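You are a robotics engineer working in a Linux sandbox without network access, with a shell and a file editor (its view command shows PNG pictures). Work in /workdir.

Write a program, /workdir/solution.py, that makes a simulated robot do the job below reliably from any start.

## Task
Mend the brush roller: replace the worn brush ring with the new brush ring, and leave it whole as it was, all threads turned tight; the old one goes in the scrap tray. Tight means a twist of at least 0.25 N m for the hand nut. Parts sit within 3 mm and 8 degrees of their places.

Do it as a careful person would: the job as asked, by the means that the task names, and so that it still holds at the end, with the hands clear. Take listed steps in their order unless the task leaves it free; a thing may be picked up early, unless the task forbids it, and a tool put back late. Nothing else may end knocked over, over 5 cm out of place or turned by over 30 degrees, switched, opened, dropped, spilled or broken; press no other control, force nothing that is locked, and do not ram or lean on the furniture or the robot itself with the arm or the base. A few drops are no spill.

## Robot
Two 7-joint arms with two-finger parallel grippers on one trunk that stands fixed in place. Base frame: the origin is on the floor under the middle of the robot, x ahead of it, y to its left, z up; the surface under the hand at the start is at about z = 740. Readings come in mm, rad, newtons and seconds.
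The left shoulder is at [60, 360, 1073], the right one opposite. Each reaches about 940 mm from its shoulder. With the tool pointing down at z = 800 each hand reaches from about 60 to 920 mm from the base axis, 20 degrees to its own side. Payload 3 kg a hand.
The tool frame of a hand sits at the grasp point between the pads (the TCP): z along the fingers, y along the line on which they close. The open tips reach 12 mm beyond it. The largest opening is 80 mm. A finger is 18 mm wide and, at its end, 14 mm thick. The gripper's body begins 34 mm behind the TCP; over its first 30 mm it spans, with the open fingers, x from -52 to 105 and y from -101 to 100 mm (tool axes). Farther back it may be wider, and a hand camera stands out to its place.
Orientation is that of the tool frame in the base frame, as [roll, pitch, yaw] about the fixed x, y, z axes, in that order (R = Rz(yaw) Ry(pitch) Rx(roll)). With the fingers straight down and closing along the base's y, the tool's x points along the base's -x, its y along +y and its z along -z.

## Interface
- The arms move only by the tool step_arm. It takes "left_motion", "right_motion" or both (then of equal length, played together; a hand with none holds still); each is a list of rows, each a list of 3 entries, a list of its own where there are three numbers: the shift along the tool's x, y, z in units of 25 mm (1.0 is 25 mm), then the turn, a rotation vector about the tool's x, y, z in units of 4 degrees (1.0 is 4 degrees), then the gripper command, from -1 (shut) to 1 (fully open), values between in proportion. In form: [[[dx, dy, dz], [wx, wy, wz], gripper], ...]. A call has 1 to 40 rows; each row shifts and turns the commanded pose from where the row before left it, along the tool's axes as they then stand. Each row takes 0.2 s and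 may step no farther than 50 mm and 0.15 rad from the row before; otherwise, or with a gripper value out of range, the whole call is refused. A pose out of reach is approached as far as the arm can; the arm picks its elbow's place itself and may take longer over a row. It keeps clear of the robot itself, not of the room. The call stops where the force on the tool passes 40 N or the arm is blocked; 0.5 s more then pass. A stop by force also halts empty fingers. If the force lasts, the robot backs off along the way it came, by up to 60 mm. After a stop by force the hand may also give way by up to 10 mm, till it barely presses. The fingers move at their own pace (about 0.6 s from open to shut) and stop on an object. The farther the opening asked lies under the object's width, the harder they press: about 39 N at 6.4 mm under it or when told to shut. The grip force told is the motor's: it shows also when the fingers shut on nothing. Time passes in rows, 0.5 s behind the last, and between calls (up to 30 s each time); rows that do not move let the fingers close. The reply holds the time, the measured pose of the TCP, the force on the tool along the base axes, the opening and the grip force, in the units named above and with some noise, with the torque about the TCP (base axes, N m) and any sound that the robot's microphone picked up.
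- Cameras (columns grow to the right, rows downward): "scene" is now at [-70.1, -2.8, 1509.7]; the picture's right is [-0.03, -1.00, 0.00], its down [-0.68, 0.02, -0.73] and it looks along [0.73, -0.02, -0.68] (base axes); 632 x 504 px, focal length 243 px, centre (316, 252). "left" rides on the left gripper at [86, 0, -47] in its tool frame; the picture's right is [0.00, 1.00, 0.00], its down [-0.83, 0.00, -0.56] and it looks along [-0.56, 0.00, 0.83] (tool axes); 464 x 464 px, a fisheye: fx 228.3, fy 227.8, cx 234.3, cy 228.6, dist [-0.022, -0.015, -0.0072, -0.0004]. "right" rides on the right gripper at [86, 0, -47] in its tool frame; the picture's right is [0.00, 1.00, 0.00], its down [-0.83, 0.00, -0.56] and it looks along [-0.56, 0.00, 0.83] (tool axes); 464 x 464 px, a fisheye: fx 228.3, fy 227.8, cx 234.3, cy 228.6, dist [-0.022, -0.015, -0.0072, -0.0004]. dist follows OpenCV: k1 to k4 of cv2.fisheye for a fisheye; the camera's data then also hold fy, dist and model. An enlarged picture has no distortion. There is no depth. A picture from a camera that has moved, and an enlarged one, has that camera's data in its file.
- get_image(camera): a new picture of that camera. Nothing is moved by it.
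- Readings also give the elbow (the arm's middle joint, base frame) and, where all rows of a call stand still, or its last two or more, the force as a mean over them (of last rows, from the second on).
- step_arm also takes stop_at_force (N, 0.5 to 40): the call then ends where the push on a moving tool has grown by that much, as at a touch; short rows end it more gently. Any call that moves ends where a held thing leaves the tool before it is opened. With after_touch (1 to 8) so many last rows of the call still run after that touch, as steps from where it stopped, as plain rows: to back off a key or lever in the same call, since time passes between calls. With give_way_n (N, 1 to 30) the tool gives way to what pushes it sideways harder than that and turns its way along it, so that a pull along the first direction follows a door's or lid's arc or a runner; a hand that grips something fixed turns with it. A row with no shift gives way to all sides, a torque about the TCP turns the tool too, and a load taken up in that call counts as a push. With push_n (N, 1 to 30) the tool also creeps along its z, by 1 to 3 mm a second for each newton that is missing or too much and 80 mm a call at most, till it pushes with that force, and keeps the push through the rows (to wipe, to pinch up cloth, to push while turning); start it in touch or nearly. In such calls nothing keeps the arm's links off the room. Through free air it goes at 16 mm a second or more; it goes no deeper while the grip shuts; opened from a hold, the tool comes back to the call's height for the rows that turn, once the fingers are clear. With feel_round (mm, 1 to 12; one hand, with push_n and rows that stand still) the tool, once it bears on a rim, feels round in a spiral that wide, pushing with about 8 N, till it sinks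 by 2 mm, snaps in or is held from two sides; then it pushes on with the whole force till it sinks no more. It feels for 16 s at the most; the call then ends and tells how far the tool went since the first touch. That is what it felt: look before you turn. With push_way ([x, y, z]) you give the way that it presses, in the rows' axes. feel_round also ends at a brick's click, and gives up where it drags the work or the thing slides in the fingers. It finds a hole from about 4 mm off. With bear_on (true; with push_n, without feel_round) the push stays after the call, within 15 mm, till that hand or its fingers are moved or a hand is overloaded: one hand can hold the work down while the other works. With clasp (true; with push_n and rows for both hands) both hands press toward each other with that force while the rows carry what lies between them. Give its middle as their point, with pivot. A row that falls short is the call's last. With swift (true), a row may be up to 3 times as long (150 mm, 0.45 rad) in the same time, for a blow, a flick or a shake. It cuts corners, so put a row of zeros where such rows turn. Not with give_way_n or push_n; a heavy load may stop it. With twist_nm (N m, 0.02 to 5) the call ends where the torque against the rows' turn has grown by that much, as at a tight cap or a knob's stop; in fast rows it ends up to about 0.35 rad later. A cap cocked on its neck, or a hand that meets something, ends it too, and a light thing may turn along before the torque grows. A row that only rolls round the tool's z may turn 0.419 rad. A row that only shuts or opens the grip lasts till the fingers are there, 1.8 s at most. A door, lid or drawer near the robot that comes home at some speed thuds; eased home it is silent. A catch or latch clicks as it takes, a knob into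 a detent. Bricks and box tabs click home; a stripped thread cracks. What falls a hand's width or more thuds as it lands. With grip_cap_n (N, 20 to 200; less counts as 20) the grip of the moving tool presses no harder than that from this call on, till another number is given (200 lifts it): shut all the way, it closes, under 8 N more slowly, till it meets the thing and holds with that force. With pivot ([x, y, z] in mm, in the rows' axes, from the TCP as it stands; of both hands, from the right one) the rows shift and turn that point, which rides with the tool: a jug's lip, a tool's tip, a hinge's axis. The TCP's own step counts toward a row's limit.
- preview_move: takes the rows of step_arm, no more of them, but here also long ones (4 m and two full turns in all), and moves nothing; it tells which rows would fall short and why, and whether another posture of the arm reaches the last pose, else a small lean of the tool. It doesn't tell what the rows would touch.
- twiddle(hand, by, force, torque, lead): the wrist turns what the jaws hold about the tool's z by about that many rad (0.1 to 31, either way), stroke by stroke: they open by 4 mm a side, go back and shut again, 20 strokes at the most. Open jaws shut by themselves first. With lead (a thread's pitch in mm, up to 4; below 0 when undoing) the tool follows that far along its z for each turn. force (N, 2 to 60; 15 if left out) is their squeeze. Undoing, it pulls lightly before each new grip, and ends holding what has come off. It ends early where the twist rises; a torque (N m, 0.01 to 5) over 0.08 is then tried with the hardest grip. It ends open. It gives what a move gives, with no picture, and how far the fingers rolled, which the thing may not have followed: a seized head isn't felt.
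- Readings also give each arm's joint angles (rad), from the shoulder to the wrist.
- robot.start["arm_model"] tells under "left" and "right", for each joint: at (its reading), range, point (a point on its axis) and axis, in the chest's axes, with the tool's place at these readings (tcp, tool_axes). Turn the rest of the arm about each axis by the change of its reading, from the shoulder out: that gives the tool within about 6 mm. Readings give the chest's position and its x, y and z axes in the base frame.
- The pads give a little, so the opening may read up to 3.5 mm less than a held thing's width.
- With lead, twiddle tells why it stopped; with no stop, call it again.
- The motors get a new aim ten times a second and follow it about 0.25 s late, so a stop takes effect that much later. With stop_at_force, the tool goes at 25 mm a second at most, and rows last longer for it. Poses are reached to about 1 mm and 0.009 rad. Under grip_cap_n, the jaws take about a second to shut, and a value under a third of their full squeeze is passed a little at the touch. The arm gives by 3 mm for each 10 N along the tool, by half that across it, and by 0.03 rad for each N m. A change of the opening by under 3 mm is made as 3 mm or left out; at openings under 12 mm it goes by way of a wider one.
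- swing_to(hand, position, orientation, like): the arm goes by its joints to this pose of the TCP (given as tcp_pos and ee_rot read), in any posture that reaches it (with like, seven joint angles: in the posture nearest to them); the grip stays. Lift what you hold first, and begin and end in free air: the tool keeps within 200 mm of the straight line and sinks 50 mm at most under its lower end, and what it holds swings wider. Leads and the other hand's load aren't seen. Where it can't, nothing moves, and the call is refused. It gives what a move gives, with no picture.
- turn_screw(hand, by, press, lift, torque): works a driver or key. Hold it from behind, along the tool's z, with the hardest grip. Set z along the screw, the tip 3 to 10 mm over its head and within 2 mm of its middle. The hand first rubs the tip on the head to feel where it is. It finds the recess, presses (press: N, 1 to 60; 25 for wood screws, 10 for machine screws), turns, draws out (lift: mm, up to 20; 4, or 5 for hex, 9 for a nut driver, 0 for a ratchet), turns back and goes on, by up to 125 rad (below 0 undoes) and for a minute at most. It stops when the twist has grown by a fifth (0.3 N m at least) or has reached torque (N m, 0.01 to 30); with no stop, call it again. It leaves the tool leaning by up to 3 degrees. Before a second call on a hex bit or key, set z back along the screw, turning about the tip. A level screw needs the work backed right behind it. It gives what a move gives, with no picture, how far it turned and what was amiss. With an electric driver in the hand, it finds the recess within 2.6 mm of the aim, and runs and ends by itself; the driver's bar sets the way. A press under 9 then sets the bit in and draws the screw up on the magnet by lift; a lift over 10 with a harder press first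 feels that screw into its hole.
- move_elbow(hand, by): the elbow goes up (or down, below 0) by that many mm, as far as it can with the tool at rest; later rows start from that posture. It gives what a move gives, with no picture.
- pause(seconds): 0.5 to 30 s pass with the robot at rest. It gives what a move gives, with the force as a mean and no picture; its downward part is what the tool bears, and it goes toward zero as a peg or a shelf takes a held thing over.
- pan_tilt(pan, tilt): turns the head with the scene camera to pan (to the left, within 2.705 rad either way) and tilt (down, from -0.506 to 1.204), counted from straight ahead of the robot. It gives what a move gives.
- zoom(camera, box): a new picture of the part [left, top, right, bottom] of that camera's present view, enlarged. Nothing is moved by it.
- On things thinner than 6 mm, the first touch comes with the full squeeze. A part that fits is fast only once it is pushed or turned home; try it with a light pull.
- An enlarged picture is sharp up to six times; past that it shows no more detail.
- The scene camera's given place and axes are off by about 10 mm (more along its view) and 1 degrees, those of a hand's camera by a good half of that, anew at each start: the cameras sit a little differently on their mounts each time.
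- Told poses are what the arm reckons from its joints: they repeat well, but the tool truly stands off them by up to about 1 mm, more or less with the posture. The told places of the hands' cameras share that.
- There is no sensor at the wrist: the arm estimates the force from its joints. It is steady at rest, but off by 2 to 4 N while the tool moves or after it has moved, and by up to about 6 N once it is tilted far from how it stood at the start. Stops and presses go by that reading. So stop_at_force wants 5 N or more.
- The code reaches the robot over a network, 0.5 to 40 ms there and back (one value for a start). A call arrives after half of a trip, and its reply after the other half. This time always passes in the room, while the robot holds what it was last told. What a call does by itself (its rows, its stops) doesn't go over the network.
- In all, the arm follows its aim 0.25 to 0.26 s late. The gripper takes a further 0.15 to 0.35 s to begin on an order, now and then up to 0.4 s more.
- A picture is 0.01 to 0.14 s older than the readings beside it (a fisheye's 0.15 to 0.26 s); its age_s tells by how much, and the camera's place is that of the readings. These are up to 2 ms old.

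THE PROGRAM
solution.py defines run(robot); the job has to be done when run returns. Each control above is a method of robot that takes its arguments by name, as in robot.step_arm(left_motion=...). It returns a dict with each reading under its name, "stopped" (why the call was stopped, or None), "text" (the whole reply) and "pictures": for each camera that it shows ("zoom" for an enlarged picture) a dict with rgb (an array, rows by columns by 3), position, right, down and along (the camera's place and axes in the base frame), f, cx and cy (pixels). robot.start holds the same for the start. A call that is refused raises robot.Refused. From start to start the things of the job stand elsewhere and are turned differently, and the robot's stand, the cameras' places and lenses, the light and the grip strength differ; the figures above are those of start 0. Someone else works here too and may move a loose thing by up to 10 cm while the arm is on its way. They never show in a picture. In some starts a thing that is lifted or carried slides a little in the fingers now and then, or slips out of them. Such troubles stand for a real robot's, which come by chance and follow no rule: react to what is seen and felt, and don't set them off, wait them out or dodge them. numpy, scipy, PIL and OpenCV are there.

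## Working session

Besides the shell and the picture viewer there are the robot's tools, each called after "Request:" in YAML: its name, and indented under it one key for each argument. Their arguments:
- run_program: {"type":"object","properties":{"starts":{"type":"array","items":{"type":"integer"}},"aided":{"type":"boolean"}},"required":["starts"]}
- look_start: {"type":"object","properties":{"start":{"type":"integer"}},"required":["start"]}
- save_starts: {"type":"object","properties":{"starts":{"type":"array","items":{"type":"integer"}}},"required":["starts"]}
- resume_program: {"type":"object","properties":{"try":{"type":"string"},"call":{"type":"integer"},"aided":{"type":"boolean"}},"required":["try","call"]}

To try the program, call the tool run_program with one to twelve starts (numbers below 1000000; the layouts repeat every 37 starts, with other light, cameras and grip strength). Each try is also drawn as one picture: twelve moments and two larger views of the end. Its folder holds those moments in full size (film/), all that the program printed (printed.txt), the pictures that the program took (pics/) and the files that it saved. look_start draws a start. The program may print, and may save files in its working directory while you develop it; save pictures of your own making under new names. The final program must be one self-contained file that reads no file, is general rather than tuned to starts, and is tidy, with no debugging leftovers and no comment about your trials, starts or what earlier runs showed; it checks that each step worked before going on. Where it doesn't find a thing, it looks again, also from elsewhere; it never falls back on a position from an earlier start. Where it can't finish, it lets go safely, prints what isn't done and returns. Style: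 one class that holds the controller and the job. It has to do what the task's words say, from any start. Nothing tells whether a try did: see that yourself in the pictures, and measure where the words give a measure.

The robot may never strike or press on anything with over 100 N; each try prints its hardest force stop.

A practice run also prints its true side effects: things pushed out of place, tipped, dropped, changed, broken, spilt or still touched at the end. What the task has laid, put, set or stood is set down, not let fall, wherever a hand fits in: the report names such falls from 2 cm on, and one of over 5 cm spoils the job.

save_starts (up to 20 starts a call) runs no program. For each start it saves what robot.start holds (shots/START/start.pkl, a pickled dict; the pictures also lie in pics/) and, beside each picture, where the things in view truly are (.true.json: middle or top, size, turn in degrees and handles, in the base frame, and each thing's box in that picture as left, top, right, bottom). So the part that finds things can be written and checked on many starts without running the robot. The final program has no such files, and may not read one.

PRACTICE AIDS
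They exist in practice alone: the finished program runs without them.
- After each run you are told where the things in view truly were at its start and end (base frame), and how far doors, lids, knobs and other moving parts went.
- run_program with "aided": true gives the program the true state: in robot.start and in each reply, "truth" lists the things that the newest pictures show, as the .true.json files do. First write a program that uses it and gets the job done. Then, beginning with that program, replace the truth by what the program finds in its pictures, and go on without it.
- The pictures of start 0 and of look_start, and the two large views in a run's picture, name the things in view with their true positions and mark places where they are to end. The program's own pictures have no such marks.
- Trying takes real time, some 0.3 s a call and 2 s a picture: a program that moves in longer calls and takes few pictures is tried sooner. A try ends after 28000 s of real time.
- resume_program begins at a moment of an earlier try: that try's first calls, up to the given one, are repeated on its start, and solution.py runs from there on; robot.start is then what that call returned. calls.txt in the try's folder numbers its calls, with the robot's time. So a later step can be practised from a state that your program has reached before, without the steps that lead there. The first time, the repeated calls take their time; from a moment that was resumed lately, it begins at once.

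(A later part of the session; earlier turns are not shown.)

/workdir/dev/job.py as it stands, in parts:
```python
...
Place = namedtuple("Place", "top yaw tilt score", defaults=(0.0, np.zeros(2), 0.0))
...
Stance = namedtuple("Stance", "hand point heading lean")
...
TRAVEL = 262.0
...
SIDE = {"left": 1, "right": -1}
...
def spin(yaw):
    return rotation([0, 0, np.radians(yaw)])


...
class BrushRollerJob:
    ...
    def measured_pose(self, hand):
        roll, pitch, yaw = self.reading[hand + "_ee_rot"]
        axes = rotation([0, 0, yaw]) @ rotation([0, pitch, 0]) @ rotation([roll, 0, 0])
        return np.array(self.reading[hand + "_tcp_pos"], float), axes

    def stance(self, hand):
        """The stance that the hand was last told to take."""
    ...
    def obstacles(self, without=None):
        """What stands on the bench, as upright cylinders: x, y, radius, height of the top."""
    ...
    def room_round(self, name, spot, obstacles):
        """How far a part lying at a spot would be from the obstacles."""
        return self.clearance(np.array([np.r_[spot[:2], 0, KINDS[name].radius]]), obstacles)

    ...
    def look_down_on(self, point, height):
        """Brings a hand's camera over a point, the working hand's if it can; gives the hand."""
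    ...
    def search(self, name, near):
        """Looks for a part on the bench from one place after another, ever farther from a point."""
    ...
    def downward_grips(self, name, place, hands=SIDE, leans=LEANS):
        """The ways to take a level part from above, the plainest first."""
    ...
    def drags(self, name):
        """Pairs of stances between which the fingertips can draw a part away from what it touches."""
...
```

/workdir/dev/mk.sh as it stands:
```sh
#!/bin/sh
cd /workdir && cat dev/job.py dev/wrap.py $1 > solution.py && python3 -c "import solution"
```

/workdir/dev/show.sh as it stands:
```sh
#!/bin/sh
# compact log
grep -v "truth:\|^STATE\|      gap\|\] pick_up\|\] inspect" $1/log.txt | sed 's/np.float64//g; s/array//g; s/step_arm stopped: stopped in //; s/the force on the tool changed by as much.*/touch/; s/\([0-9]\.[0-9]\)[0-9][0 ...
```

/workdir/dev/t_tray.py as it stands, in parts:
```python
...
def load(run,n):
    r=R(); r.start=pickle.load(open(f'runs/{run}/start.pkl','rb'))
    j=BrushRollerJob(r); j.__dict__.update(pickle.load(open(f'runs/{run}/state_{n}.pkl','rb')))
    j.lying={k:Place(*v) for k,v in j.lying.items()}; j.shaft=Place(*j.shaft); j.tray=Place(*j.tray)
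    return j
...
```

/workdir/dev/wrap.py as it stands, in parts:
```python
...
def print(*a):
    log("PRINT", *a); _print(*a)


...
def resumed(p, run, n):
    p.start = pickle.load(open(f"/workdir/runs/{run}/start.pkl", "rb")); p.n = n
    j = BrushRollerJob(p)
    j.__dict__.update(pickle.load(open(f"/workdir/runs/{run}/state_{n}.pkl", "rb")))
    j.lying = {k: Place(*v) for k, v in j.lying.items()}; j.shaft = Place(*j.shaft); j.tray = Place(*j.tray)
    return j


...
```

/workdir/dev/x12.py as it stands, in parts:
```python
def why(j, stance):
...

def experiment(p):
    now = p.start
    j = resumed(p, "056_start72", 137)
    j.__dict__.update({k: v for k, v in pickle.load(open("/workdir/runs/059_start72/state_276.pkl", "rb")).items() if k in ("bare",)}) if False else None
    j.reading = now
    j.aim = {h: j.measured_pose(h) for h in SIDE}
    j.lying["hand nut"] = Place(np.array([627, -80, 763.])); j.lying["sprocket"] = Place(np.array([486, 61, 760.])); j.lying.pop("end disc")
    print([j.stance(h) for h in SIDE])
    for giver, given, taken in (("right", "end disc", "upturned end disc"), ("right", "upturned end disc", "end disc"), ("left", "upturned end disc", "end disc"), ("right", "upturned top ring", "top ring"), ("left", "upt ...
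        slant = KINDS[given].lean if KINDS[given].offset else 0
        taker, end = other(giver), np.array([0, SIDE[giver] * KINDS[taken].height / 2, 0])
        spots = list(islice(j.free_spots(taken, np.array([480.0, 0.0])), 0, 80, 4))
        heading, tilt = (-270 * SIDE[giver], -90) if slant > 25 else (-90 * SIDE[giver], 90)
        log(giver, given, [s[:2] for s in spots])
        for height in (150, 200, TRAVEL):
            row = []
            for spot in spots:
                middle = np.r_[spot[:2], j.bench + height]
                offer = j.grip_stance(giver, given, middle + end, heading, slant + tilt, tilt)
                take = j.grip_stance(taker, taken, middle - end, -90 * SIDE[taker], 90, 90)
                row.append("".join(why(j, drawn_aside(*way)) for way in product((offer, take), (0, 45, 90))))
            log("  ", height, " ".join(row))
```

Request:
run_program:
  starts: [83,84,85,86,87,88,89,90,91,92,93,94]
  aided: true

```text
start 83: the program ran to its end; ended at 695 s after 257 calls; force stops 0; side effects: none; picture: runs/062_start83/film.png
truly, at the start (base frame, mm): brush ring middle [647.0, 40.0, 790.0], turned -90.0 degrees; brush ring middle [717.0, 256.0, 756.0], turned 38.0 degrees; brush ring middle [647.0, 40.0, 878.0], turned -90.0 degrees; end disc middle [647.0, 40.0, 902.0], turned -90.0 degrees; sprocket middle [647.0, 40.0, 920.0], turned -90.0 degrees; hand nut middle [647.0, 40.0, 941.0], turned -90.0 degrees; worn brush ring middle [647.0, 40.0, 834.0], turned -90.0 degrees; scrap tray top [676.0, -153.0, 744.0], turned -93.0 degrees; scrap tray middle [676.0, -153.0, 757.0], turned -93.0 degrees
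truly, at the end (base frame, mm): brush ring middle [647.0, 40.0, 790.0], turned -90.0 degrees; spacer middle [647.0, 40.0, 812.0], turned -90.0 degrees; brush ring middle [717.0, 256.0, 756.0], turned 38.0 degrees; spacer middle [388.0, -39.0, 746.0], turned -90.0 degrees; brush ring middle [508.0, 219.0, 756.0], turned -90.0 degrees; end disc middle [488.0, -79.0, 748.0], turned -90.0 degrees; sprocket middle [468.0, 121.0, 750.0], turned -85.0 degrees; hand nut middle [447.0, 40.0, 751.0], turned -105.0 degrees; worn brush ring middle [456.0, -194.0, 756.0], turned -91.0 degrees; scrap tray top [676.0, -153.0, 744.0], turned -93.0 degrees; air elbow middle [571.0, 532.0, 764.0], turned -90.0 degrees; air elbow middle [571.0, 580.0, 764.0], turned -90.0 degrees; soft finger middle [666.0, 508.0, 797.0], turned -90.0 degrees; soft finger middle [666.0, 566.0, 797.0], turned -90.0 degrees; screw and elbow holder middle [577.0, 600.0, 748.0], turned -90.0 degrees; soft finger middle [666.0, 624.0, 797.0], turned -90.0 degrees
trying again: the worn ring slipped out of the fingers
trying again: the worn ring slipped out of the fingers
trying again: the worn ring slipped out of the fingers
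~~^^^^^^^^^^^^^^^^^^^^^^^^^^^^^^^^^^^^^^^^^^^^^^^^^^^^^^^^^^^^^^^^^^
  File "solution.py", line 337, in lose
    raise Trouble(f"the {name} {how}")
          ~~~~~~~^^^^^^^^^^^^^^^^^^^^^
  File "solution.py", line 1603, in _count
    if _seen[text] > (1 if "nut is not seen in its place" in text else 3): raise KeyboardInterrupt(text)
                                                                           ^^^^^^^^^^^^^^^^^^^^^^^^^^^^^
KeyboardInterrupt: the worn ring slipped out of the fingers

END 257 calls, clock 694.6 cpu 27

start 84: the program ran to its end; ended at 1144 s after 391 calls; force stops 0; side effects: none; picture: runs/062_start84/film.png
truly, at the start (base frame, mm): brush ring middle [747.0, 40.0, 790.0], turned -90.0 degrees; brush ring middle [806.0, 370.0, 756.0], turned -100.0 degrees; brush ring middle [747.0, 40.0, 878.0], turned -90.0 degrees; end disc middle [747.0, 40.0, 902.0], turned -90.0 degrees; sprocket middle [747.0, 40.0, 920.0], turned -90.0 degrees; hand nut middle [747.0, 40.0, 941.0], turned -90.0 degrees; worn brush ring middle [747.0, 40.0, 834.0], turned -90.0 degrees; scrap tray top [767.0, -166.0, 744.0], turned -98.0 degrees
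truly, at the end (base frame, mm): brush ring middle [747.0, 40.0, 790.0], turned -90.0 degrees; spacer middle [747.0, 40.0, 812.0], turned -90.0 degrees; brush ring middle [869.0, 402.0, 756.0], turned -102.0 degrees; spacer middle [468.0, 123.0, 746.0], turned -84.0 degrees; brush ring middle [608.0, 220.0, 756.0], turned -84.0 degrees; end disc middle [488.0, -40.0, 748.0], turned -90.0 degrees; sprocket middle [568.0, 121.0, 750.0], turned -86.0 degrees; hand nut middle [549.0, 40.0, 751.0], turned -105.0 degrees; worn brush ring middle [770.0, -168.0, 760.0], turned -89.0 degrees; scrap tray top [767.0, -166.0, 744.0], turned -98.0 degrees
truly, parts that move: way bar (green end pushed in: it drives in; red: o slides from -5 (shut) to 5 (open) mm: 5 at the start, 5 to 5 on the way, 5 at the end; electric cross screwdriver shaft turns from 0 (shut) to 360 (open) degrees: -0 at the start, -0 to -0 on the way, -0 at the end
trying again: the new ring was missed by the jaws
stopped, as the new ring is nowhere on the bench; not done: put on the new ring, put on the spacer, put on the top ring, put on the end disc, put on the sprocket, put on the hand nut, check that the worn ring is still in the tray
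END 391 calls, clock 1144.4 cpu 96

start 85: the program ran to its end; ended at 998 s after 327 calls; force stops 0; side effects: none; picture: runs/062_start85/film.png
truly, at the start (base frame, mm): brush ring middle [697.0, 90.0, 790.0], turned -90.0 degrees; brush ring middle [609.0, 243.0, 756.0], turned 161.0 degrees; brush ring middle [697.0, 90.0, 878.0], turned -90.0 degrees; end disc middle [697.0, 90.0, 902.0], turned -90.0 degrees; sprocket middle [697.0, 90.0, 920.0], turned -90.0 degrees; hand nut middle [697.0, 90.0, 941.0], turned -90.0 degrees; worn brush ring middle [697.0, 90.0, 834.0], turned -90.0 degrees; scrap tray top [695.0, -99.0, 744.0], turned -111.0 degrees; scrap tray middle [695.0, -99.0, 757.0], turned -111.0 degrees
truly, at the end (base frame, mm): brush ring middle [697.0, 90.0, 790.0], turned -90.0 degrees; brush ring middle [697.0, 90.0, 834.0], turned 150.0 degrees; spacer middle [697.0, 90.0, 856.0], turned -89.0 degrees; brush ring middle [697.0, 91.0, 878.0], turned -90.0 degrees; end disc middle [698.0, 90.0, 902.0], turned -90.0 degrees; sprocket middle [697.0, 90.0, 920.0], turned -89.0 degrees; hand nut middle [697.0, 90.0, 941.0], turned -148.0 degrees; worn brush ring middle [695.0, -98.0, 760.0], turned -89.0 degrees; scrap tray top [695.0, -99.0, 744.0], turned -111.0 degrees; air elbow middle [621.0, 582.0, 764.0], turned -90.0 degrees
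done: the roller has its new ring and the worn one is in the scrap tray
END 327 calls, clock 998.3 cpu 27

start 86: the program ran to its end; ended at 1039 s after 365 calls; force stops 0; side effects: none; picture: runs/062_start86/film.png
truly, at the start (base frame, mm): brush ring middle [697.0, -10.0, 790.0], turned -90.0 degrees; brush ring middle [681.0, 190.0, 756.0], turned 139.0 degrees; brush ring middle [697.0, -10.0, 878.0], turned -90.0 degrees; end disc middle [697.0, -10.0, 902.0], turned -90.0 degrees; sprocket middle [697.0, -10.0, 920.0], turned -90.0 degrees; hand nut middle [697.0, -10.0, 941.0], turned -90.0 degrees; worn brush ring middle [697.0, -10.0, 834.0], turned -90.0 degrees; scrap tray top [723.0, -289.0, 744.0], turned -93.0 degrees; scrap tray middle [723.0, -289.0, 757.0], turned -93.0 degrees
truly, at the end (base frame, mm): brush ring middle [697.0, -10.0, 790.0], turned -90.0 degrees; spacer middle [697.0, -10.0, 812.0], turned -90.0 degrees; brush ring middle [697.0, -10.0, 834.0], turned 150.0 degrees; brush ring middle [697.0, -10.0, 878.0], turned -90.0 degrees; end disc middle [698.0, -11.0, 902.0], turned -90.0 degrees; sprocket middle [697.0, -10.0, 920.0], turned -90.0 degrees; hand nut middle [697.0, -10.0, 941.0], turned 33.0 degrees; worn brush ring middle [727.0, -291.0, 760.0], turned -91.0 degrees; scrap tray top [723.0, -289.0, 744.0], turned -93.0 degrees; air elbow middle [621.0, 530.0, 764.0], turned -90.0 degrees; air elbow middle [621.0, 482.0, 764.0], turned -90.0 degrees
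trying again: the worn ring was missed by the jaws
done: the roller has its new ring and the worn one is in the scrap tray
END 365 calls, clock 1039.0 cpu 31

start 87: the program ran to its end; ended at 1047 s after 379 calls; force stops 0; side effects: none; picture: runs/062_start87/film.png
truly, at the start (base frame, mm): brush ring middle [747.0, -60.0, 790.0], turned -90.0 degrees; brush ring middle [812.0, 224.0, 756.0], turned 18.0 degrees; brush ring middle [747.0, -60.0, 878.0], turned -90.0 degrees; end disc middle [747.0, -60.0, 902.0], turned -90.0 degrees; sprocket middle [747.0, -60.0, 920.0], turned -90.0 degrees; hand nut middle [747.0, -60.0, 941.0], turned -90.0 degrees; worn brush ring middle [747.0, -60.0, 834.0], turned -90.0 degrees; scrap tray top [832.0, -275.0, 744.0], turned -60.0 degrees
truly, at the end (base frame, mm): brush ring middle [747.0, -60.0, 790.0], turned -90.0 degrees; brush ring middle [747.0, -60.0, 834.0], turned 30.0 degrees; brush ring middle [747.0, -60.0, 878.0], turned -90.0 degrees; end disc middle [748.0, -61.0, 902.0], turned -90.0 degrees; sprocket middle [747.0, -60.0, 920.0], turned -90.0 degrees; hand nut middle [747.0, -60.0, 941.0], turned 30.0 degrees; worn brush ring middle [836.0, -272.0, 760.0], turned -90.0 degrees; scrap tray top [832.0, -275.0, 744.0], turned -60.0 degrees
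trying again: the top ring slipped out of the fingers
trying again: the sprocket slipped out of the fingers
done: the roller has its new ring and the worn one is in the scrap tray
END 379 calls, clock 1046.6 cpu 32

start 88: the program ran to its end; ended at 1004 s after 331 calls; force stops 0; side effects: none; picture: runs/062_start88/film.png
truly, at the start (base frame, mm): brush ring middle [647.0, 40.0, 790.0], turned -90.0 degrees; brush ring middle [544.0, 177.0, 756.0], turned 0.0 degrees; brush ring middle [647.0, 40.0, 878.0], turned -90.0 degrees; end disc middle [647.0, 40.0, 902.0], turned -90.0 degrees; sprocket middle [647.0, 40.0, 920.0], turned -90.0 degrees; hand nut middle [647.0, 40.0, 941.0], turned -90.0 degrees; worn brush ring middle [647.0, 40.0, 834.0], turned -90.0 degrees; scrap tray top [676.0, -205.0, 744.0], turned -57.0 degrees; soft finger middle [666.0, 508.0, 797.0], turned -90.0 degrees; scrap tray middle [676.0, -205.0, 757.0], turned -57.0 degrees; electric cross screwdriver middle [766.0, 610.0, 899.0], turned -90.0 degrees; soft finger middle [666.0, 566.0, 797.0], turned -90.0 degrees
truly, at the end (base frame, mm): brush ring middle [647.0, 40.0, 790.0], turned -90.0 degrees; brush ring middle [647.0, 40.0, 834.0], turned -29.0 degrees; brush ring middle [647.0, 40.0, 878.0], turned -89.0 degrees; end disc middle [648.0, 40.0, 902.0], turned -91.0 degrees; sprocket middle [647.0, 40.0, 920.0], turned -89.0 degrees; hand nut middle [647.0, 40.0, 941.0], turned -142.0 degrees; worn brush ring middle [681.0, -203.0, 760.0], turned -90.0 degrees; scrap tray top [676.0, -205.0, 744.0], turned -57.0 degrees; air elbow middle [571.0, 532.0, 764.0], turned -90.0 degrees; air elbow middle [571.0, 580.0, 764.0], turned -90.0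 degrees; soft finger middle [666.0, 508.0, 797.0], turned -90.0 degrees; soft finger middle [666.0, 566.0, 797.0], turned -90.0 degrees; screw and elbow holder middle [577.0, 600.0, 748.0], turned -90.0 degrees; soft finger middle [666.0, 624.0, 797.0], turned -90.0 degrees; electric cross screwdriver middle [766.0, 610.0, 899.0], turned -90.0 degrees
done: the roller has its new ring and the worn one is in the scrap tray
END 331 calls, clock 1003.6 cpu 28

start 89: the program ran to its end; ended at 1032 s after 337 calls; force stops 0; side effects: none; picture: runs/062_start89/film.png
truly, at the start (base frame, mm): brush ring middle [747.0, 90.0, 790.0], turned -90.0 degrees; brush ring middle [813.0, 447.0, 756.0], turned -100.0 degrees; brush ring middle [747.0, 90.0, 878.0], turned -90.0 degrees; end disc middle [747.0, 90.0, 902.0], turned -90.0 degrees; sprocket middle [747.0, 90.0, 920.0], turned -90.0 degrees; hand nut middle [747.0, 90.0, 941.0], turned -90.0 degrees; worn brush ring middle [747.0, 90.0, 834.0], turned -90.0 degrees; scrap tray top [757.0, -138.0, 744.0], turned -58.0 degrees
truly, at the end (base frame, mm): brush ring middle [747.0, 90.0, 790.0], turned -90.0 degrees; brush ring middle [747.0, 91.0, 834.0], turned -90.0 degrees; brush ring middle [747.0, 90.0, 878.0], turned -90.0 degrees; end disc middle [747.0, 91.0, 902.0], turned -89.0 degrees; sprocket middle [747.0, 91.0, 920.0], turned -90.0 degrees; hand nut middle [747.0, 90.0, 941.0], turned -135.0 degrees; worn brush ring middle [759.0, -137.0, 760.0], turned -90.0 degrees; scrap tray top [757.0, -138.0, 744.0], turned -58.0 degrees
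done: the roller has its new ring and the worn one is in the scrap tray
END 337 calls, clock 1032.0 cpu 28

start 90: the program ran to its end; ended at 983 s after 323 calls; force stops 0; side effects: none; picture: runs/062_start90/film.png
truly, at the start (base frame, mm): brush ring middle [747.0, 40.0, 790.0], turned -90.0 degrees; brush ring middle [565.0, 59.0, 756.0], turned -48.0 degrees; brush ring middle [747.0, 40.0, 878.0], turned -90.0 degrees; end disc middle [747.0, 40.0, 902.0], turned -90.0 degrees; sprocket middle [747.0, 40.0, 920.0], turned -90.0 degrees; hand nut middle [747.0, 40.0, 941.0], turned -90.0 degrees; worn brush ring middle [747.0, 40.0, 834.0], turned -90.0 degrees; scrap tray top [717.0, -246.0, 744.0], turned -83.0 degrees
truly, at the end (base frame, mm): brush ring middle [747.0, 40.0, 790.0], turned -90.0 degrees; brush ring middle [747.0, 40.0, 834.0], turned -30.0 degrees; brush ring middle [747.0, 40.0, 878.0], turned -90.0 degrees; end disc middle [747.0, 41.0, 902.0], turned -90.0 degrees; sprocket middle [747.0, 40.0, 920.0], turned -90.0 degrees; hand nut middle [747.0, 40.0, 941.0], turned -148.0 degrees; worn brush ring middle [718.0, -243.0, 760.0], turned -90.0 degrees; scrap tray top [717.0, -246.0, 744.0], turned -83.0 degrees
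truly, parts that move: way bar (green end pushed in: it drives in; red: o slides from -5 (shut) to 5 (open) mm: 5 at the start, 5 to 5 on the way, 5 at the end
done: the roller has its new ring and the worn one is in the scrap tray
END 323 calls, clock 982.6 cpu 31

start 91: the program ran to its end; ended at 1048 s after 354 calls; force stops 0; side effects: none; picture: runs/062_start91/film.png
truly, at the start (base frame, mm): brush ring middle [697.0, -110.0, 790.0], turned -90.0 degrees; brush ring middle [709.0, 93.0, 756.0], turned -62.0 degrees; brush ring middle [697.0, -110.0, 878.0], turned -90.0 degrees; end disc middle [697.0, -110.0, 902.0], turned -90.0 degrees; sprocket middle [697.0, -110.0, 920.0], turned -90.0 degrees; hand nut middle [697.0, -110.0, 941.0], turned -90.0 degrees; worn brush ring middle [697.0, -110.0, 834.0], turned -90.0 degrees; scrap tray top [682.0, -290.0, 744.0], turned -103.0 degrees
truly, at the end (base frame, mm): brush ring middle [697.0, -110.0, 790.0], turned -90.0 degrees; spacer middle [697.0, -110.0, 812.0], turned -90.0 degrees; brush ring middle [697.0, -110.0, 834.0], turned -30.0 degrees; spacer middle [698.0, -110.0, 856.0], turned -90.0 degrees; brush ring middle [697.0, -110.0, 878.0], turned -90.0 degrees; end disc middle [697.0, -111.0, 902.0], turned -90.0 degrees; sprocket middle [697.0, -110.0, 920.0], turned -90.0 degrees; hand nut middle [697.0, -110.0, 941.0], turned 45.0 degrees; worn brush ring middle [686.0, -295.0, 760.0], turned -90.0 degrees; scrap tray top [682.0, -290.0, 744.0], turned -103.0 degrees; air elbow middle [621.0, 430.0, 764.0], turned -90.0 degrees
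trying again: the new ring slipped out of the fingers
done: the roller has its new ring and the worn one is in the scrap tray
END 354 calls, clock 1047.9 cpu 30

start 92: the program ran to its end; ended at 1005 s after 325 calls; force stops 0; side effects: none; picture: runs/062_start92/film.png
truly, at the start (base frame, mm): brush ring middle [747.0, 90.0, 790.0], turned -90.0 degrees; brush ring middle [748.0, 246.0, 756.0], turned 105.0 degrees; brush ring middle [747.0, 90.0, 878.0], turned -90.0 degrees; end disc middle [747.0, 90.0, 902.0], turned -90.0 degrees; sprocket middle [747.0, 90.0, 920.0], turned -90.0 degrees; hand nut middle [747.0, 90.0, 941.0], turned -90.0 degrees; worn brush ring middle [747.0, 90.0, 834.0], turned -90.0 degrees; scrap tray top [770.0, -110.0, 744.0], turned -123.0 degrees; scrap tray middle [770.0, -110.0, 757.0], turned -123.0 degrees
truly, at the end (base frame, mm): brush ring middle [747.0, 90.0, 790.0], turned -90.0 degrees; brush ring middle [747.0, 90.0, 834.0], turned 89.0 degrees; spacer middle [747.0, 91.0, 856.0], turned -90.0 degrees; brush ring middle [747.0, 90.0, 878.0], turned -90.0 degrees; end disc middle [748.0, 91.0, 902.0], turned -90.0 degrees; sprocket middle [747.0, 91.0, 920.0], turned -90.0 degrees; hand nut middle [747.0, 90.0, 941.0], turned -149.0 degrees; worn brush ring middle [774.0, -110.0, 760.0], turned -89.0 degrees; scrap tray top [770.0, -110.0, 744.0], turned -123.0 degrees
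done: the roller has its new ring and the worn one is in the scrap tray
END 325 calls, clock 1004.8 cpu 27

start 93: the program ran to its end; ended at 1003 s after 332 calls; force stops 0; side effects: none; picture: runs/062_start93/film.png
truly, at the start (base frame, mm): brush ring middle [647.0, 40.0, 790.0], turned -90.0 degrees; brush ring middle [520.0, 282.0, 756.0], turned 18.0 degrees; brush ring middle [647.0, 40.0, 878.0], turned -90.0 degrees; end disc middle [647.0, 40.0, 902.0], turned -90.0 degrees; sprocket middle [647.0, 40.0, 920.0], turned -90.0 degrees; hand nut middle [647.0, 40.0, 941.0], turned -90.0 degrees; worn brush ring middle [647.0, 40.0, 834.0], turned -90.0 degrees; scrap tray top [719.0, -228.0, 744.0], turned -87.0 degrees; scrap tray middle [719.0, -228.0, 757.0], turned -87.0 degrees
truly, at the end (base frame, mm): brush ring middle [647.0, 40.0, 790.0], turned -90.0 degrees; brush ring middle [647.0, 41.0, 834.0], turned 30.0 degrees; brush ring middle [647.0, 41.0, 878.0], turned -90.0 degrees; end disc middle [647.0, 41.0, 902.0], turned -90.0 degrees; sprocket middle [647.0, 40.0, 920.0], turned -90.0 degrees; hand nut middle [647.0, 40.0, 941.0], turned -148.0 degrees; worn brush ring middle [719.0, -228.0, 760.0], turned -90.0 degrees; scrap tray top [719.0, -228.0, 744.0], turned -87.0 degrees; air elbow middle [571.0, 532.0, 764.0], turned -90.0 degrees; air elbow middle [571.0, 580.0, 764.0], turned -90.0 degrees; soft finger middle [666.0, 508.0, 797.0], turned -90.0 degrees; soft finger middle [666.0, 566.0, 797.0], turned -90.0 degrees; screw and elbow holder middle [577.0, 600.0, 748.0], turned -90.0 degrees; soft finger middle [666.0, 624.0, 797.0], turned -90.0 degrees; electric cross screwdriver middle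 [766.0, 610.0, 899.0], turned -90.0 degrees
done: the roller has its new ring and the worn one is in the scrap tray
END 332 calls, clock 1002.7 cpu 28

start 94: the program ran to its end; ended at 1054 s after 344 calls; force stops 0; side effects: none; picture: runs/062_start94/film.png
truly, at the start (base frame, mm): brush ring middle [797.0, 90.0, 790.0], turned -90.0 degrees; brush ring middle [820.0, 215.0, 756.0], turned 124.0 degrees; brush ring middle [797.0, 90.0, 878.0], turned -90.0 degrees; end disc middle [797.0, 90.0, 902.0], turned -90.0 degrees; sprocket middle [797.0, 90.0, 920.0], turned -90.0 degrees; hand nut middle [797.0, 90.0, 941.0], turned -90.0 degrees; worn brush ring middle [797.0, 90.0, 834.0], turned -90.0 degrees; scrap tray top [775.0, -215.0, 744.0], turned -84.0 degrees
truly, at the end (base frame, mm): brush ring middle [797.0, 90.0, 790.0], turned -90.0 degrees; brush ring middle [797.0, 90.0, 834.0], turned 90.0 degrees; brush ring middle [797.0, 90.0, 878.0], turned -90.0 degrees; end disc middle [798.0, 90.0, 902.0], turned -90.0 degrees; sprocket middle [797.0, 90.0, 920.0], turned -90.0 degrees; hand nut middle [797.0, 90.0, 941.0], turned 0.0 degrees; worn brush ring middle [776.0, -217.0, 760.0], turned -90.0 degrees; scrap tray top [775.0, -215.0, 744.0], turned -84.0 degrees
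trying again: the worn ring was missed by the jaws
done: the roller has its new ring and the worn one is in the scrap tray
END 344 calls, clock 1053.5 cpu 28
```

```bash
cd /workdir && sh dev/show.sh runs/062_start83 190 | sed -n '/take_off worn ring/,$p' | head -120
```

```text
[126 t=426] take_off worn ring
[126 t=426] find_on_shaft worn ring
[128 t=431] sight left worn ring [647.3 39.9 852.4] 6 xyzw
 -> [647.4 39. 848.9] yaw -21.2 tilt [0. 0.] score 0.78 ERR [ 0.4 -1. -1.1] yawerr -21.2 truetilt 0 cpu 0.3 share 0.61
[129 t=431] grasp worn ring left -90.0 62
[134 t=441] park left
 SLIP at [647.1, 43.3, 919.4] [400.0, -519.9, 1144.0] 27.7 80.0
 [135 t=444] row 13 (left hand): the held thing left the tool; the commanded pose is now the measured one
 park TROUBLE the worn ring slipped out of the fingers
 take_off TROUBLE the worn ring slipped out of the fingers
PRINT trying again: the worn ring slipped out of the fingers
[138 t=449] find_on_shaft worn ring
[140 t=452] sight left worn ring [647.3 39.9 852.4] 6 xyzw
 -> [647.1 39.6 849. ] yaw 23.7 tilt [0. 0.] score 0.80 ERR [ 0.1 -0.4 -1. ] yawerr 23.7 truetilt 0 cpu 0.4 share 0.61
[141 t=452] take_off worn ring
[141 t=452] find_on_shaft worn ring
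[142 t=453] sight left worn ring [647.3 39.9 852.4] 6 xyzw
 -> [647. 39.6 849. ] yaw -25.4 tilt [0. 0.] score 0.81 ERR [-0. -0.4 -1. ] yawerr -25.4 truetilt 0 cpu 0.3 share 0.61
[143 t=453] grasp worn ring left -90.0 62
[148 t=463] park left
[149 t=469] set_down [ 447.3 -200. 774.4] left -90.0 62.0
[157 t=486] sight left worn ring [ 447.3 -200. 774.4]
 -> [ 447.9 -199.5 774.4] yaw 0.0 tilt [0. 0.] score 0.59 ERR [-0.1 0.5 2.4] yawerr 0.0 truetilt 0 cpu 0.4 share 1.00
[158 t=486] measure_shaft
[160 t=491] sight left shaft [647.3 39.9 952.4] 8
 -> [647.6 40.3 952.4] yaw 0.1 tilt [0. 0.] score 0.72 cpu 0.1 
[161 t=491] scrap
[163 t=499] calibrate_on_bench right
[163 t=499] calibrate right hand nut [447.5 40.3 765.4]
[163 t=499] look_round right [447.5 40.3 765.4] 46
 -> 10 views
[196 t=555] fit_mount right [447.5 40.3 765.4]
 -> (([445.9, 39.1, 763.4]), ([0.1, 0.1, 0.3, 0.1, 0.1, 0.1, 0.2, 0.1, 0.1, 0.2]))
[196 t=555] fit_mount right [447.5 40.3 765.4]
 -> (([445.9, 39.1, 763.4]), ([0.1, 0.1, 0.3, 0.1, 0.1, 0.1, 0.2, 0.1, 0.1, 0.2]))
 -> [445.9 39.1 763.4] mount [ 2.4 1.8 -4.6 0.2 0.1 0.5] true (([447. , 40. , 762.5]), -105.0, 0)
[199 t=569] sight right worn ring [ 447.9 -199.5 774.4]
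 -> [ 445.7 -200.9 774.4] yaw -0.1 tilt [0. 0.] score 0.57 ERR [-2.3 -0.9 2.4] yawerr -0.1 truetilt 0 cpu 0.4 share 1.00
[200 t=569] grasp worn ring right 179.9 0
[205 t=578] look_for_tray right 180.0 0
 SLIP at [400.3, 519.1, 1148.7] [445.9, -199.9, 945.6] 63.2 10.1
 [206 t=580] row 7 (right hand): the held thing left the tool; the commanded pose is now the measured one
 [206] heard: thud
 look_for_tray TROUBLE the worn ring slipped out of the fingers
 scrap TROUBLE the worn ring slipped out of the fingers
PRINT trying again: the worn ring slipped out of the fingers
[210 t=586] search worn ring [ 445.9 -199.9 941.6]
[213 t=599] candidates left worn ring [ 445.9 -199.9 941.6]
 -> [([ 454.9, -195.9, 774.4]), ([ 454.9, -196.9, 774.4]), ([ 449.9, -199.9, 758.4]), ([ 275.9, -113.9, 758.4])] cpu 1.1
[214 t=599] examine worn ring [ 454.9 -195.9 774.4]
[216 t=604] sight left worn ring [ 454.9 -195.9 774.4] 30 xyzwt
 -> [ 456.2 -195.2 771.6] yaw 0.0 tilt [-0.6 0.4] score 0.98 ERR [ 1.2 0.8 -0.4] yawerr 0.0 truetilt 0 cpu 0.5 share 1.00
[217 t=604] sight left upturned worn ring [ 454.9 -195.9 774.4] 30 xyzwt
 -> [ 457.1 -194.2 764.6] yaw 0.2 tilt [0.4 0.8] score 0.53 ERR [ 2.1 1.8 -7.4] yawerr 0.2 truetilt 0 cpu 0.4 share 1.00
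 -> True cpu 0.9
[218 t=604] scrap
[223 t=622] sight right worn ring [ 456.2 -195.2 774.4]
 -> [ 453.3 -197.4 774.4] yaw 0.5 tilt [0. 0.] score 0.62 ERR [-1.7 -1.4 2.4] yawerr 0.5 truetilt 0 cpu 0.4 share 1.00
[224 t=622] grasp worn ring right 180.5 0
[229 t=631] look_for_tray right 180.0 0
 SLIP at [399.8, 519.8, 1146.4] [453.2, -197.4, 881.1] 80.0 3.9
 [230 t=633] row 5 (right hand): the held thing left the tool; the commanded pose is now the measured one
 look_for_tray TROUBLE the worn ring slipped out of the fingers
 scrap TROUBLE the worn ring slipped out of the fingers
PRINT trying again: the worn ring slipped out of the fingers
[233 t=638] search worn ring [ 453.2 -197.4 877.1]
[236 t=651] candidates left worn ring [ 453.2 -197.4 877.1]
 -> [([ 456.2, -197.4, 774.4]), ([ 455.2, -198.4, 774.4]), ([ 451.2, -201.4, 758.4])] cpu 1.2
[237 t=651] examine worn ring [ 456.2 -197.4 774.4]
[239 t=656] sight left worn ring [ 456.2 -197.4 774.4] 30 xyzwt
 -> [ 456.4 -197.1 771.9] yaw -0.3 tilt [-0.7 0.5] score 0.98 ERR [ 0.4 0.9 -0.1] yawerr -0.3 truetilt 0 cpu 0.6 share 1.00
[240 t=656] sight left upturned worn ring [ 456.2 -197.4 774.4] 30 xyzwt
 -> [ 457.3 -196.2 766. ] yaw -0.9 tilt [3.5 4.9] score 0.52 ERR [ 1.3 1.8 -6. ] yawerr -0.9 truetilt 0 cpu 0.4 share 1.00
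 -> True cpu 0.9
[241 t=656] scrap
[246 t=674] sight right worn ring [ 456.4 -197.1 774.4]
 -> [ 453.9 -198.7 774.4] yaw 0.0 tilt [0. 0.] score 0.67 ERR [-2.1 -0.7 2.4] yawerr 0.0 truetilt 0 cpu 0.4 share 1.00
[247 t=674] grasp worn ring right 180.0 0
[252 t=683] look_for_tray right 180.0 0
 SLIP at [399.0, 519.9, 1146.2] [454.8, -198.8, 880.5] 80.0 0.0
 [253 t=684] row 5 (right hand): the held thing left the tool; the commanded pose is now the measured one
PRINT ~~^^^^^^^^^^^^^^^^^^^^^^^^^^^^^^^^^^^^^^^^^^^^^^^^^^^^^^^^^^^^^^^^^^
 File "solution.py", line 337, in lose
 raise Trouble(f"the {name} {how}")
 ~~~~~~~^^^^^^^^^^^^^^^^^^^^^
 File "solution.py", line 1603, in _count
 if _seen[text] > (1 if "nut is not seen in its place" in text else 3): raise KeyboardInterrupt(text)
 ^^^^^^^^^^^^^^^^^^^^^^^^^^^^^
KeyboardInterrupt: the worn ring slipped out of the fingers

PRINT END 257 calls, clock 694.6 cpu 27
```

```bash
cd /workdir && sh dev/show.sh runs/062_start84 190 | sed -n '/put_on new ring/,$p' | head -90; grep STATE runs/062_start84/log.txt | tail -2
```

```text
[200 t=576] put_on new ring
[203 t=590] sight left new ring [807.4 383.6 771.3]
 -> None; true (([806., 370., 772.]), -100.0, 0)
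[204 t=590] sight left new ring [807.4 383.6 771.3] 40
 -> [806.4 369.3 771.3] yaw -9.9 tilt [0. 0.] score 0.83 ERR [ 0.4 -0.7 -0.7] yawerr 0.1 truetilt 0 cpu 0.5 share 0.98
[206 t=590] grasp new ring left -189.8 0
[212 t=602] check_neighbours [806.4 369.3 771.3]
[214 t=610] sight left top ring [608.1 219.8 771.3]
 -> [608.4 217.7 771.3] yaw 5.8 tilt [0. 0.] score 0.79 ERR [ 0.4 -2.3 -0.7] yawerr -0.2 truetilt 0 cpu 0.3 share 0.98
 grasp TROUBLE the new ring was missed by the jaws
 pick_up TROUBLE the new ring was missed by the jaws
 put_on TROUBLE the new ring was missed by the jaws
PRINT trying again: the new ring was missed by the jaws
[217 t=614] search new ring [806.4 369.3 771.3]
[218 t=614] candidates left new ring [806.4 369.3 771.3]
 -> [([868.4, 401.3, 771.3]), ([867.4, 399.3, 771.3]), ([866.4, 341.3, 755.3]), ([866.4, 461.3, 755.3])] cpu 1.0
[219 t=614] examine new ring [868.4 401.3 771.3]
 -> False cpu 0.3
[219 t=614] examine new ring [866.4 341.3 755.3]
 -> False cpu 0.3
[219 t=614] examine new ring [866.4 461.3 755.3]
 -> False cpu 0.3
[220 t=619] candidates left new ring [626.4 369.3 771.3]
 -> [] cpu 1.0
[222 t=623] candidates left new ring [806.4 189.3 771.3]
 -> [] cpu 1.0
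[224 t=628] candidates left new ring [626.4 549.3 771.3]
 -> [] cpu 1.1
[226 t=633] candidates left new ring [626.4 189.3 771.3]
 -> [] cpu 1.1
[228 t=642] candidates left new ring [806.4 729.3 771.3]
 -> [] cpu 1.0
[230 t=649] candidates left new ring [446.4 369.3 771.3]
 -> [] cpu 1.2
[232 t=655] candidates left new ring [806.4 9.3 771.3]
 -> [([741.4, 50.3, 771.3])] cpu 1.0
[233 t=655] examine new ring [741.4 50.3 771.3]
[234 t=659] sight left new ring [741.4 50.3 771.3] 30 xyzwt
 -> None; true (([747., 40., 806.]), -90.0, 0)
[235 t=659] sight left upturned new ring [741.4 50.3 771.3] 30 xyzwt
 -> None; true (([747., 40., 806.]), -90.0, 0)
[236 t=659] look_round left [741.4 50.3 791.3] 107
 -> 1 views
 -> False cpu 1.0
[241 t=672] candidates left new ring [446.4 549.3 771.3]
 -> [] cpu 1.1
[243 t=677] candidates left new ring [626.4 729.3 771.3]
 -> [] cpu 1.1
[245 t=683] candidates left new ring [446.4 189.3 771.3]
 -> [] cpu 1.2
[248 t=688] candidates left new ring [626.4 9.3 771.3]
 -> [([765.4, 51.3, 771.3])] cpu 1.2
[250 t=695] candidates left new ring [446.4 729.3 771.3]
 -> [] cpu 1.2
[252 t=703] candidates left new ring [446.4 9.3 771.3]
 -> [] cpu 1.1
[254 t=708] candidates left new ring [266.4 369.3 771.3]
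 -> [] cpu 1.1
[257 t=718] candidates right new ring [ 806.4 -170.7 771.3]
 -> [] cpu 0.9
[260 t=730] candidates left new ring [266.4 189.3 771.3]
 -> [] cpu 1.1
[262 t=737] candidates left new ring [266.4 549.3 771.3]
 -> [] cpu 1.1
[264 t=744] candidates left new ring [ 626.4 -170.7 771.3]
 -> [] cpu 1.1
[266 t=754] candidates left new ring [626.4 909.3 771.3]
 -> [] cpu 1.0
[268 t=764] candidates left new ring [ 446.4 -170.7 771.3]
 -> [] cpu 0.9
 SHORT Stance(hand='left', point=([ 446.4, 909.3, 1001.3]), heading=-90, lean=35.0) (30.0, None, 0.0) {} at [ 440.8 909.8 1005.1] -89.8 34.8 joints [-0.9, 0.96, -0.36, 0.7, 0.5, 2.0, 0.4] ['
[272 t=775] candidates left new ring [446.4 909.3 771.3]
 -> [] cpu 0.9
[275 t=789] candidates right new ring [ 806.4 -350.7 771.3]
 -> [] cpu 1.1
[277 t=794] candidates right new ring [ 626.4 -350.7 771.3]
 -> [] cpu 1.0
[280 t=806] candidates left new ring [ 266.4 -170.7 771.3]
 -> [] cpu 1.1
[282 t=810] candidates left new ring [ 446.4 -350.7 771.3]
 -> [] cpu 1.0
[285 t=822] candidates left new ring [ 446.4 1089.3 771.3]
 -> [] cpu 1.0
 SHORT Stance(hand='left', point=([ 266.4, -350.7, 1001.3]), heading=-130, lean=35.0) (30.0, None, 0.0) {} at [ 263.5 -350.6 996. ] -129.9 34.9 joints [0.63, 0.6, 0.7, 1.6, 0.2, 0.6, 1.8] ['
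[289 t=836] candidates left new ring [ 266.4 -350.7 771.3]
 -> [] cpu 1.0
 SHORT Stance(hand='left', point=([ 400. , 520. , 1139.3]), heading=-180.0, lean=0.0) (30.0, None, 0.3) {} at [ 402.9 519.4 1142.2] -180.1 -0.1 joints [-0.2, -0.5, -0.1, 2.4, -0.0, 1.2, -0.3
[294 t=854] candidates right new ring [ 446.4 -530.7 771.3]
 -> [] cpu 0.8
[296 t=857] candidates right new ring [ 266.4 -530.7 771.3]
STATE 140 scrap ()
STATE 200 put_on ('new ring',)
```

View /workdir/runs/062_start84/film.png

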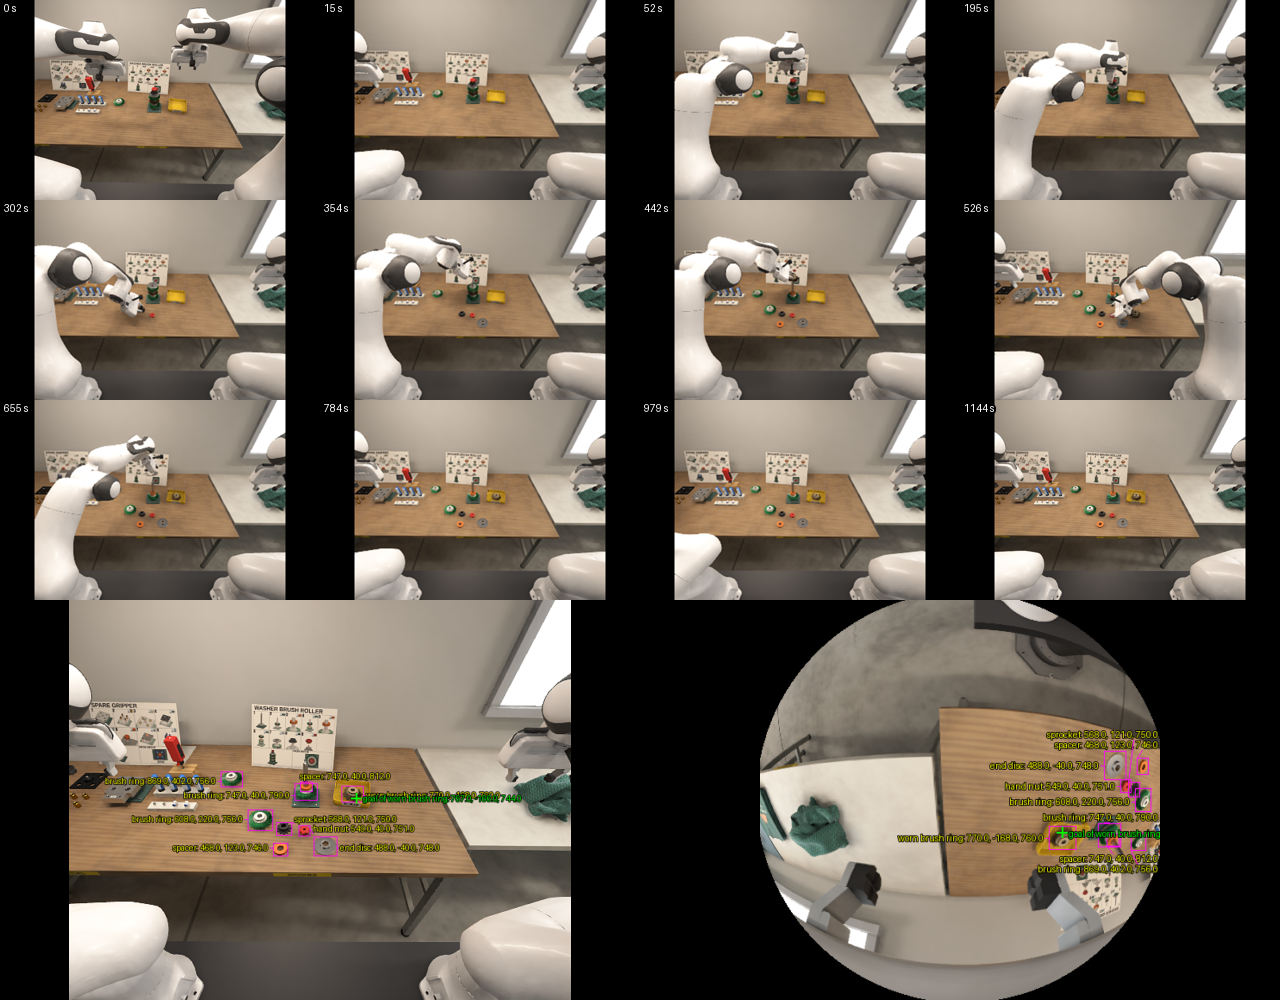

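```bash
cd /workdir && cat > dev/t_far.py <<'E'
import sys, re, glob, os, pickle, numpy as np
sys.path.insert(0,'dev')
from job import *
from t_tray import load
from multiprocessing import Pool
np.set_printoptions(precision=0, suppress=True)
def cases():
    seen={}
    for log in sorted(glob.glob('runs/05[3-6]*/log.txt')+glob.glob('runs/062*/log.txt')):
        run=log.split('/')[1]; m=re.search(r"STATE (\d+) put_on \('new ring'",open(log).read())
        if m: seen[int(run.split('start')[1])%37]=(run,int(m[1]))
    return [seen[k] for k in sorted(seen)]
def one(c):
    j=load(*c); home=j.lying.pop('new ring').top
    j.travel=lambda s:None; j.use=lambda h:None
    row=''
    for r in (50,100):
      for a in range(0,360,30):
        top=home+r*spin(a)[:,0]
        if j.room_round('new ring',top,j.obstacles())<=0: row+='-'; continue
        look=j.look_down_on(top,130); grip=next(j.downward_grips('new ring',Place(top,float(a)/7)),None)
        if not grip: j.lying['new ring']=Place(top); grip2=any(j.drags('new ring')); del j.lying['new ring']
        row+= ('.' if grip else 'd' if grip2 else 'G') if look else ('L' if grip else 'X')
      row+=' '
    return f'{c[0]:12} {home[:2]} {row}'
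if __name__=='__main__':
    with Pool(6) as p:
        for s in p.imap(one,cases()): print(s,flush=True)
E
nproc; time OMP_NUM_THREADS=1 python dev/t_far.py
```

```text
2
056_start74  [731. 200.] ............ -......---.. 
056_start75  [695. 300.] ............ ......-.--.. 
056_start76  [708. 233.] -........... --.........- 
056_start77  [ 520. -127.] ............ .......--.-- 
056_start78  [681. 253.] ............ ............ 
056_start79  [638. 202.] ............ ............ 
056_start80  [632. 233.] ............ .........--. 
056_start81  [620. 115.] .........--- ......--.--- 
054_start82  [803. 374.] ............ ............ 
053_start46  [715. 261.] ............ -..........- 
062_start84  [807. 384.] ............ ..---....... 
062_start85  [601. 238.] ............ .....--..--- 
062_start86  [673. 180.] ............ ......-..--. 
062_start87  [800. 225.] ............ ............ 
062_start88  [547. 176.] ............ .....---.--- 
062_start89  [807. 447.] ..----...... -G----.....- 
062_start90  [563.  61.] ............ -...-....--- 
062_start91  [709.  98.] ............ .........-.. 
062_start92  [739. 246.] .........--. ........---. 
062_start93  [523. 272.] ............ .......--... 
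062_start94  [813. 227.] .......----. .......----d 
054_start58  [707. 317.] ............ ............ 
055_start59  [670. 225.] ............ .......-.... 
055_start60  [513. 246.] ............ .....--..--- 
055_start61  [829. 194.] ............ ---...---GG- 
055_start62  [735. 298.] ............ -........... 
055_start63  [631. 220.] ............ ........---. 
055_start64  [665. 236.] ............ .........--. 
055_start65  [695. 204.] ............ .........--. 
055_start66  [729. 137.] ............ ............ 
055_start67  [664. 150.] ............ .........--- 
055_start68  [745. 237.] ............ ..---....... 
055_start69  [637. 454.] ...-........ .----...-... 
056_start70  [586. 171.] ............ --......---- 
056_start71  [846. 214.] .......----. X......----X 
056_start72  [715. 264.] ............ .......-.... 
056_start73  [642. 231.] ............ ............ 
real	1m17.462s
user	2m12.755s
sys	0m15.993s
```

```bash
cd /workdir && python - <<'E'
s=open('dev/x12.py').read()
s=s[:s.index('def experiment')]+'''def experiment(p):
    now = p.start
    j = resumed(p, "062_start84", 200)
    j.reading = now
    j.aim = {h: j.measured_pose(h) for h in SIDE}
    j.lying.pop("new ring")
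    print([j.stance(h) for h in SIDE], now["left_joint angles"])
    pickle.dump({k: v for k, v in now.items() if k not in ("pictures", "truth")}, open("now.pkl", "wb"))
    for height in (130, TRAVEL):
        print(height, [why(j, Stance("left", np.array([868.4, 401.3, j.bench + height]), -h, 35.)) for h in (130, 90, 200, 270, 330)])
'''
open('dev/x13.py','w').write(s)
E
sh dev/mk.sh dev/x13.py
```

```text
(no output)
```

Request:
resume_program:
  try: "runs/062_start84"
  call: 219
  aided: true

```text
start 84: the program ran to its end; ended at 614 s after 0 calls; force stops 0; side effects: none; picture: runs/063_start84/film.png
truly, at the start (base frame, mm): brush ring middle [747.0, 40.0, 790.0], turned -90.0 degrees; brush ring middle [806.0, 370.0, 756.0], turned -100.0 degrees; brush ring middle [747.0, 40.0, 878.0], turned -90.0 degrees; end disc middle [747.0, 40.0, 902.0], turned -90.0 degrees; sprocket middle [747.0, 40.0, 920.0], turned -90.0 degrees; hand nut middle [747.0, 40.0, 941.0], turned -90.0 degrees; worn brush ring middle [747.0, 40.0, 834.0], turned -90.0 degrees; scrap tray top [767.0, -166.0, 744.0], turned -98.0 degrees
truly, at the end (base frame, mm): brush ring middle [747.0, 40.0, 790.0], turned -90.0 degrees; spacer middle [747.0, 40.0, 812.0], turned -90.0 degrees; brush ring middle [869.0, 402.0, 756.0], turned -102.0 degrees; spacer middle [468.0, 123.0, 746.0], turned -84.0 degrees; brush ring middle [608.0, 220.0, 756.0], turned -84.0 degrees; end disc middle [488.0, -40.0, 748.0], turned -90.0 degrees; sprocket middle [568.0, 121.0, 750.0], turned -86.0 degrees; hand nut middle [549.0, 40.0, 751.0], turned -105.0 degrees; worn brush ring middle [770.0, -168.0, 760.0], turned -89.0 degrees; scrap tray top [767.0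, -166.0, 744.0], turned -98.0 degrees; soft finger middle [766.0, 508.0, 797.0], turned -90.0 degrees; electric cross screwdriver middle [866.0, 610.0, 899.0], turned -90.0 degrees; soft finger middle [766.0, 566.0, 797.0], turned -90.0 degrees; way bar (green end pushed in: it drives in; red: o middle [861.0, 610.0, 848.0], slid to 5.0 (shut -5.0, open 5.0); air elbow middle [671.0, 532.0, 764.0], turned -90.0 degrees; soft finger middle [766.0, 624.0, 797.0], turned -90.0 degrees
truly, parts that move: way bar (green end pushed in: it drives in; red: o slides from -5 (shut) to 5 (open) mm: 5 at the start, 5 to 5 on the way, 5 at the end
[Stance(hand='left', point=array([ 807. ,  370.1, 1000.7]), heading=np.float64(-90.30130978122332), lean=np.float64(34.893303218665885)), Stance(hand='right', point=array([ 399.9, -519.6, 1139.7]), heading=np.float64(179.90893017576897), lean=np.float64(-0.11459170435927994))] [-0.038, 0.808, -0.209, 1.091, 0.754, 1.449, 1.201]
130 ['r', 'r', 'c', 'r', 'r']
262.0 ['r', 'r', 'r', 'r', 'r']
END 200 calls, clock 0 cpu 1
```

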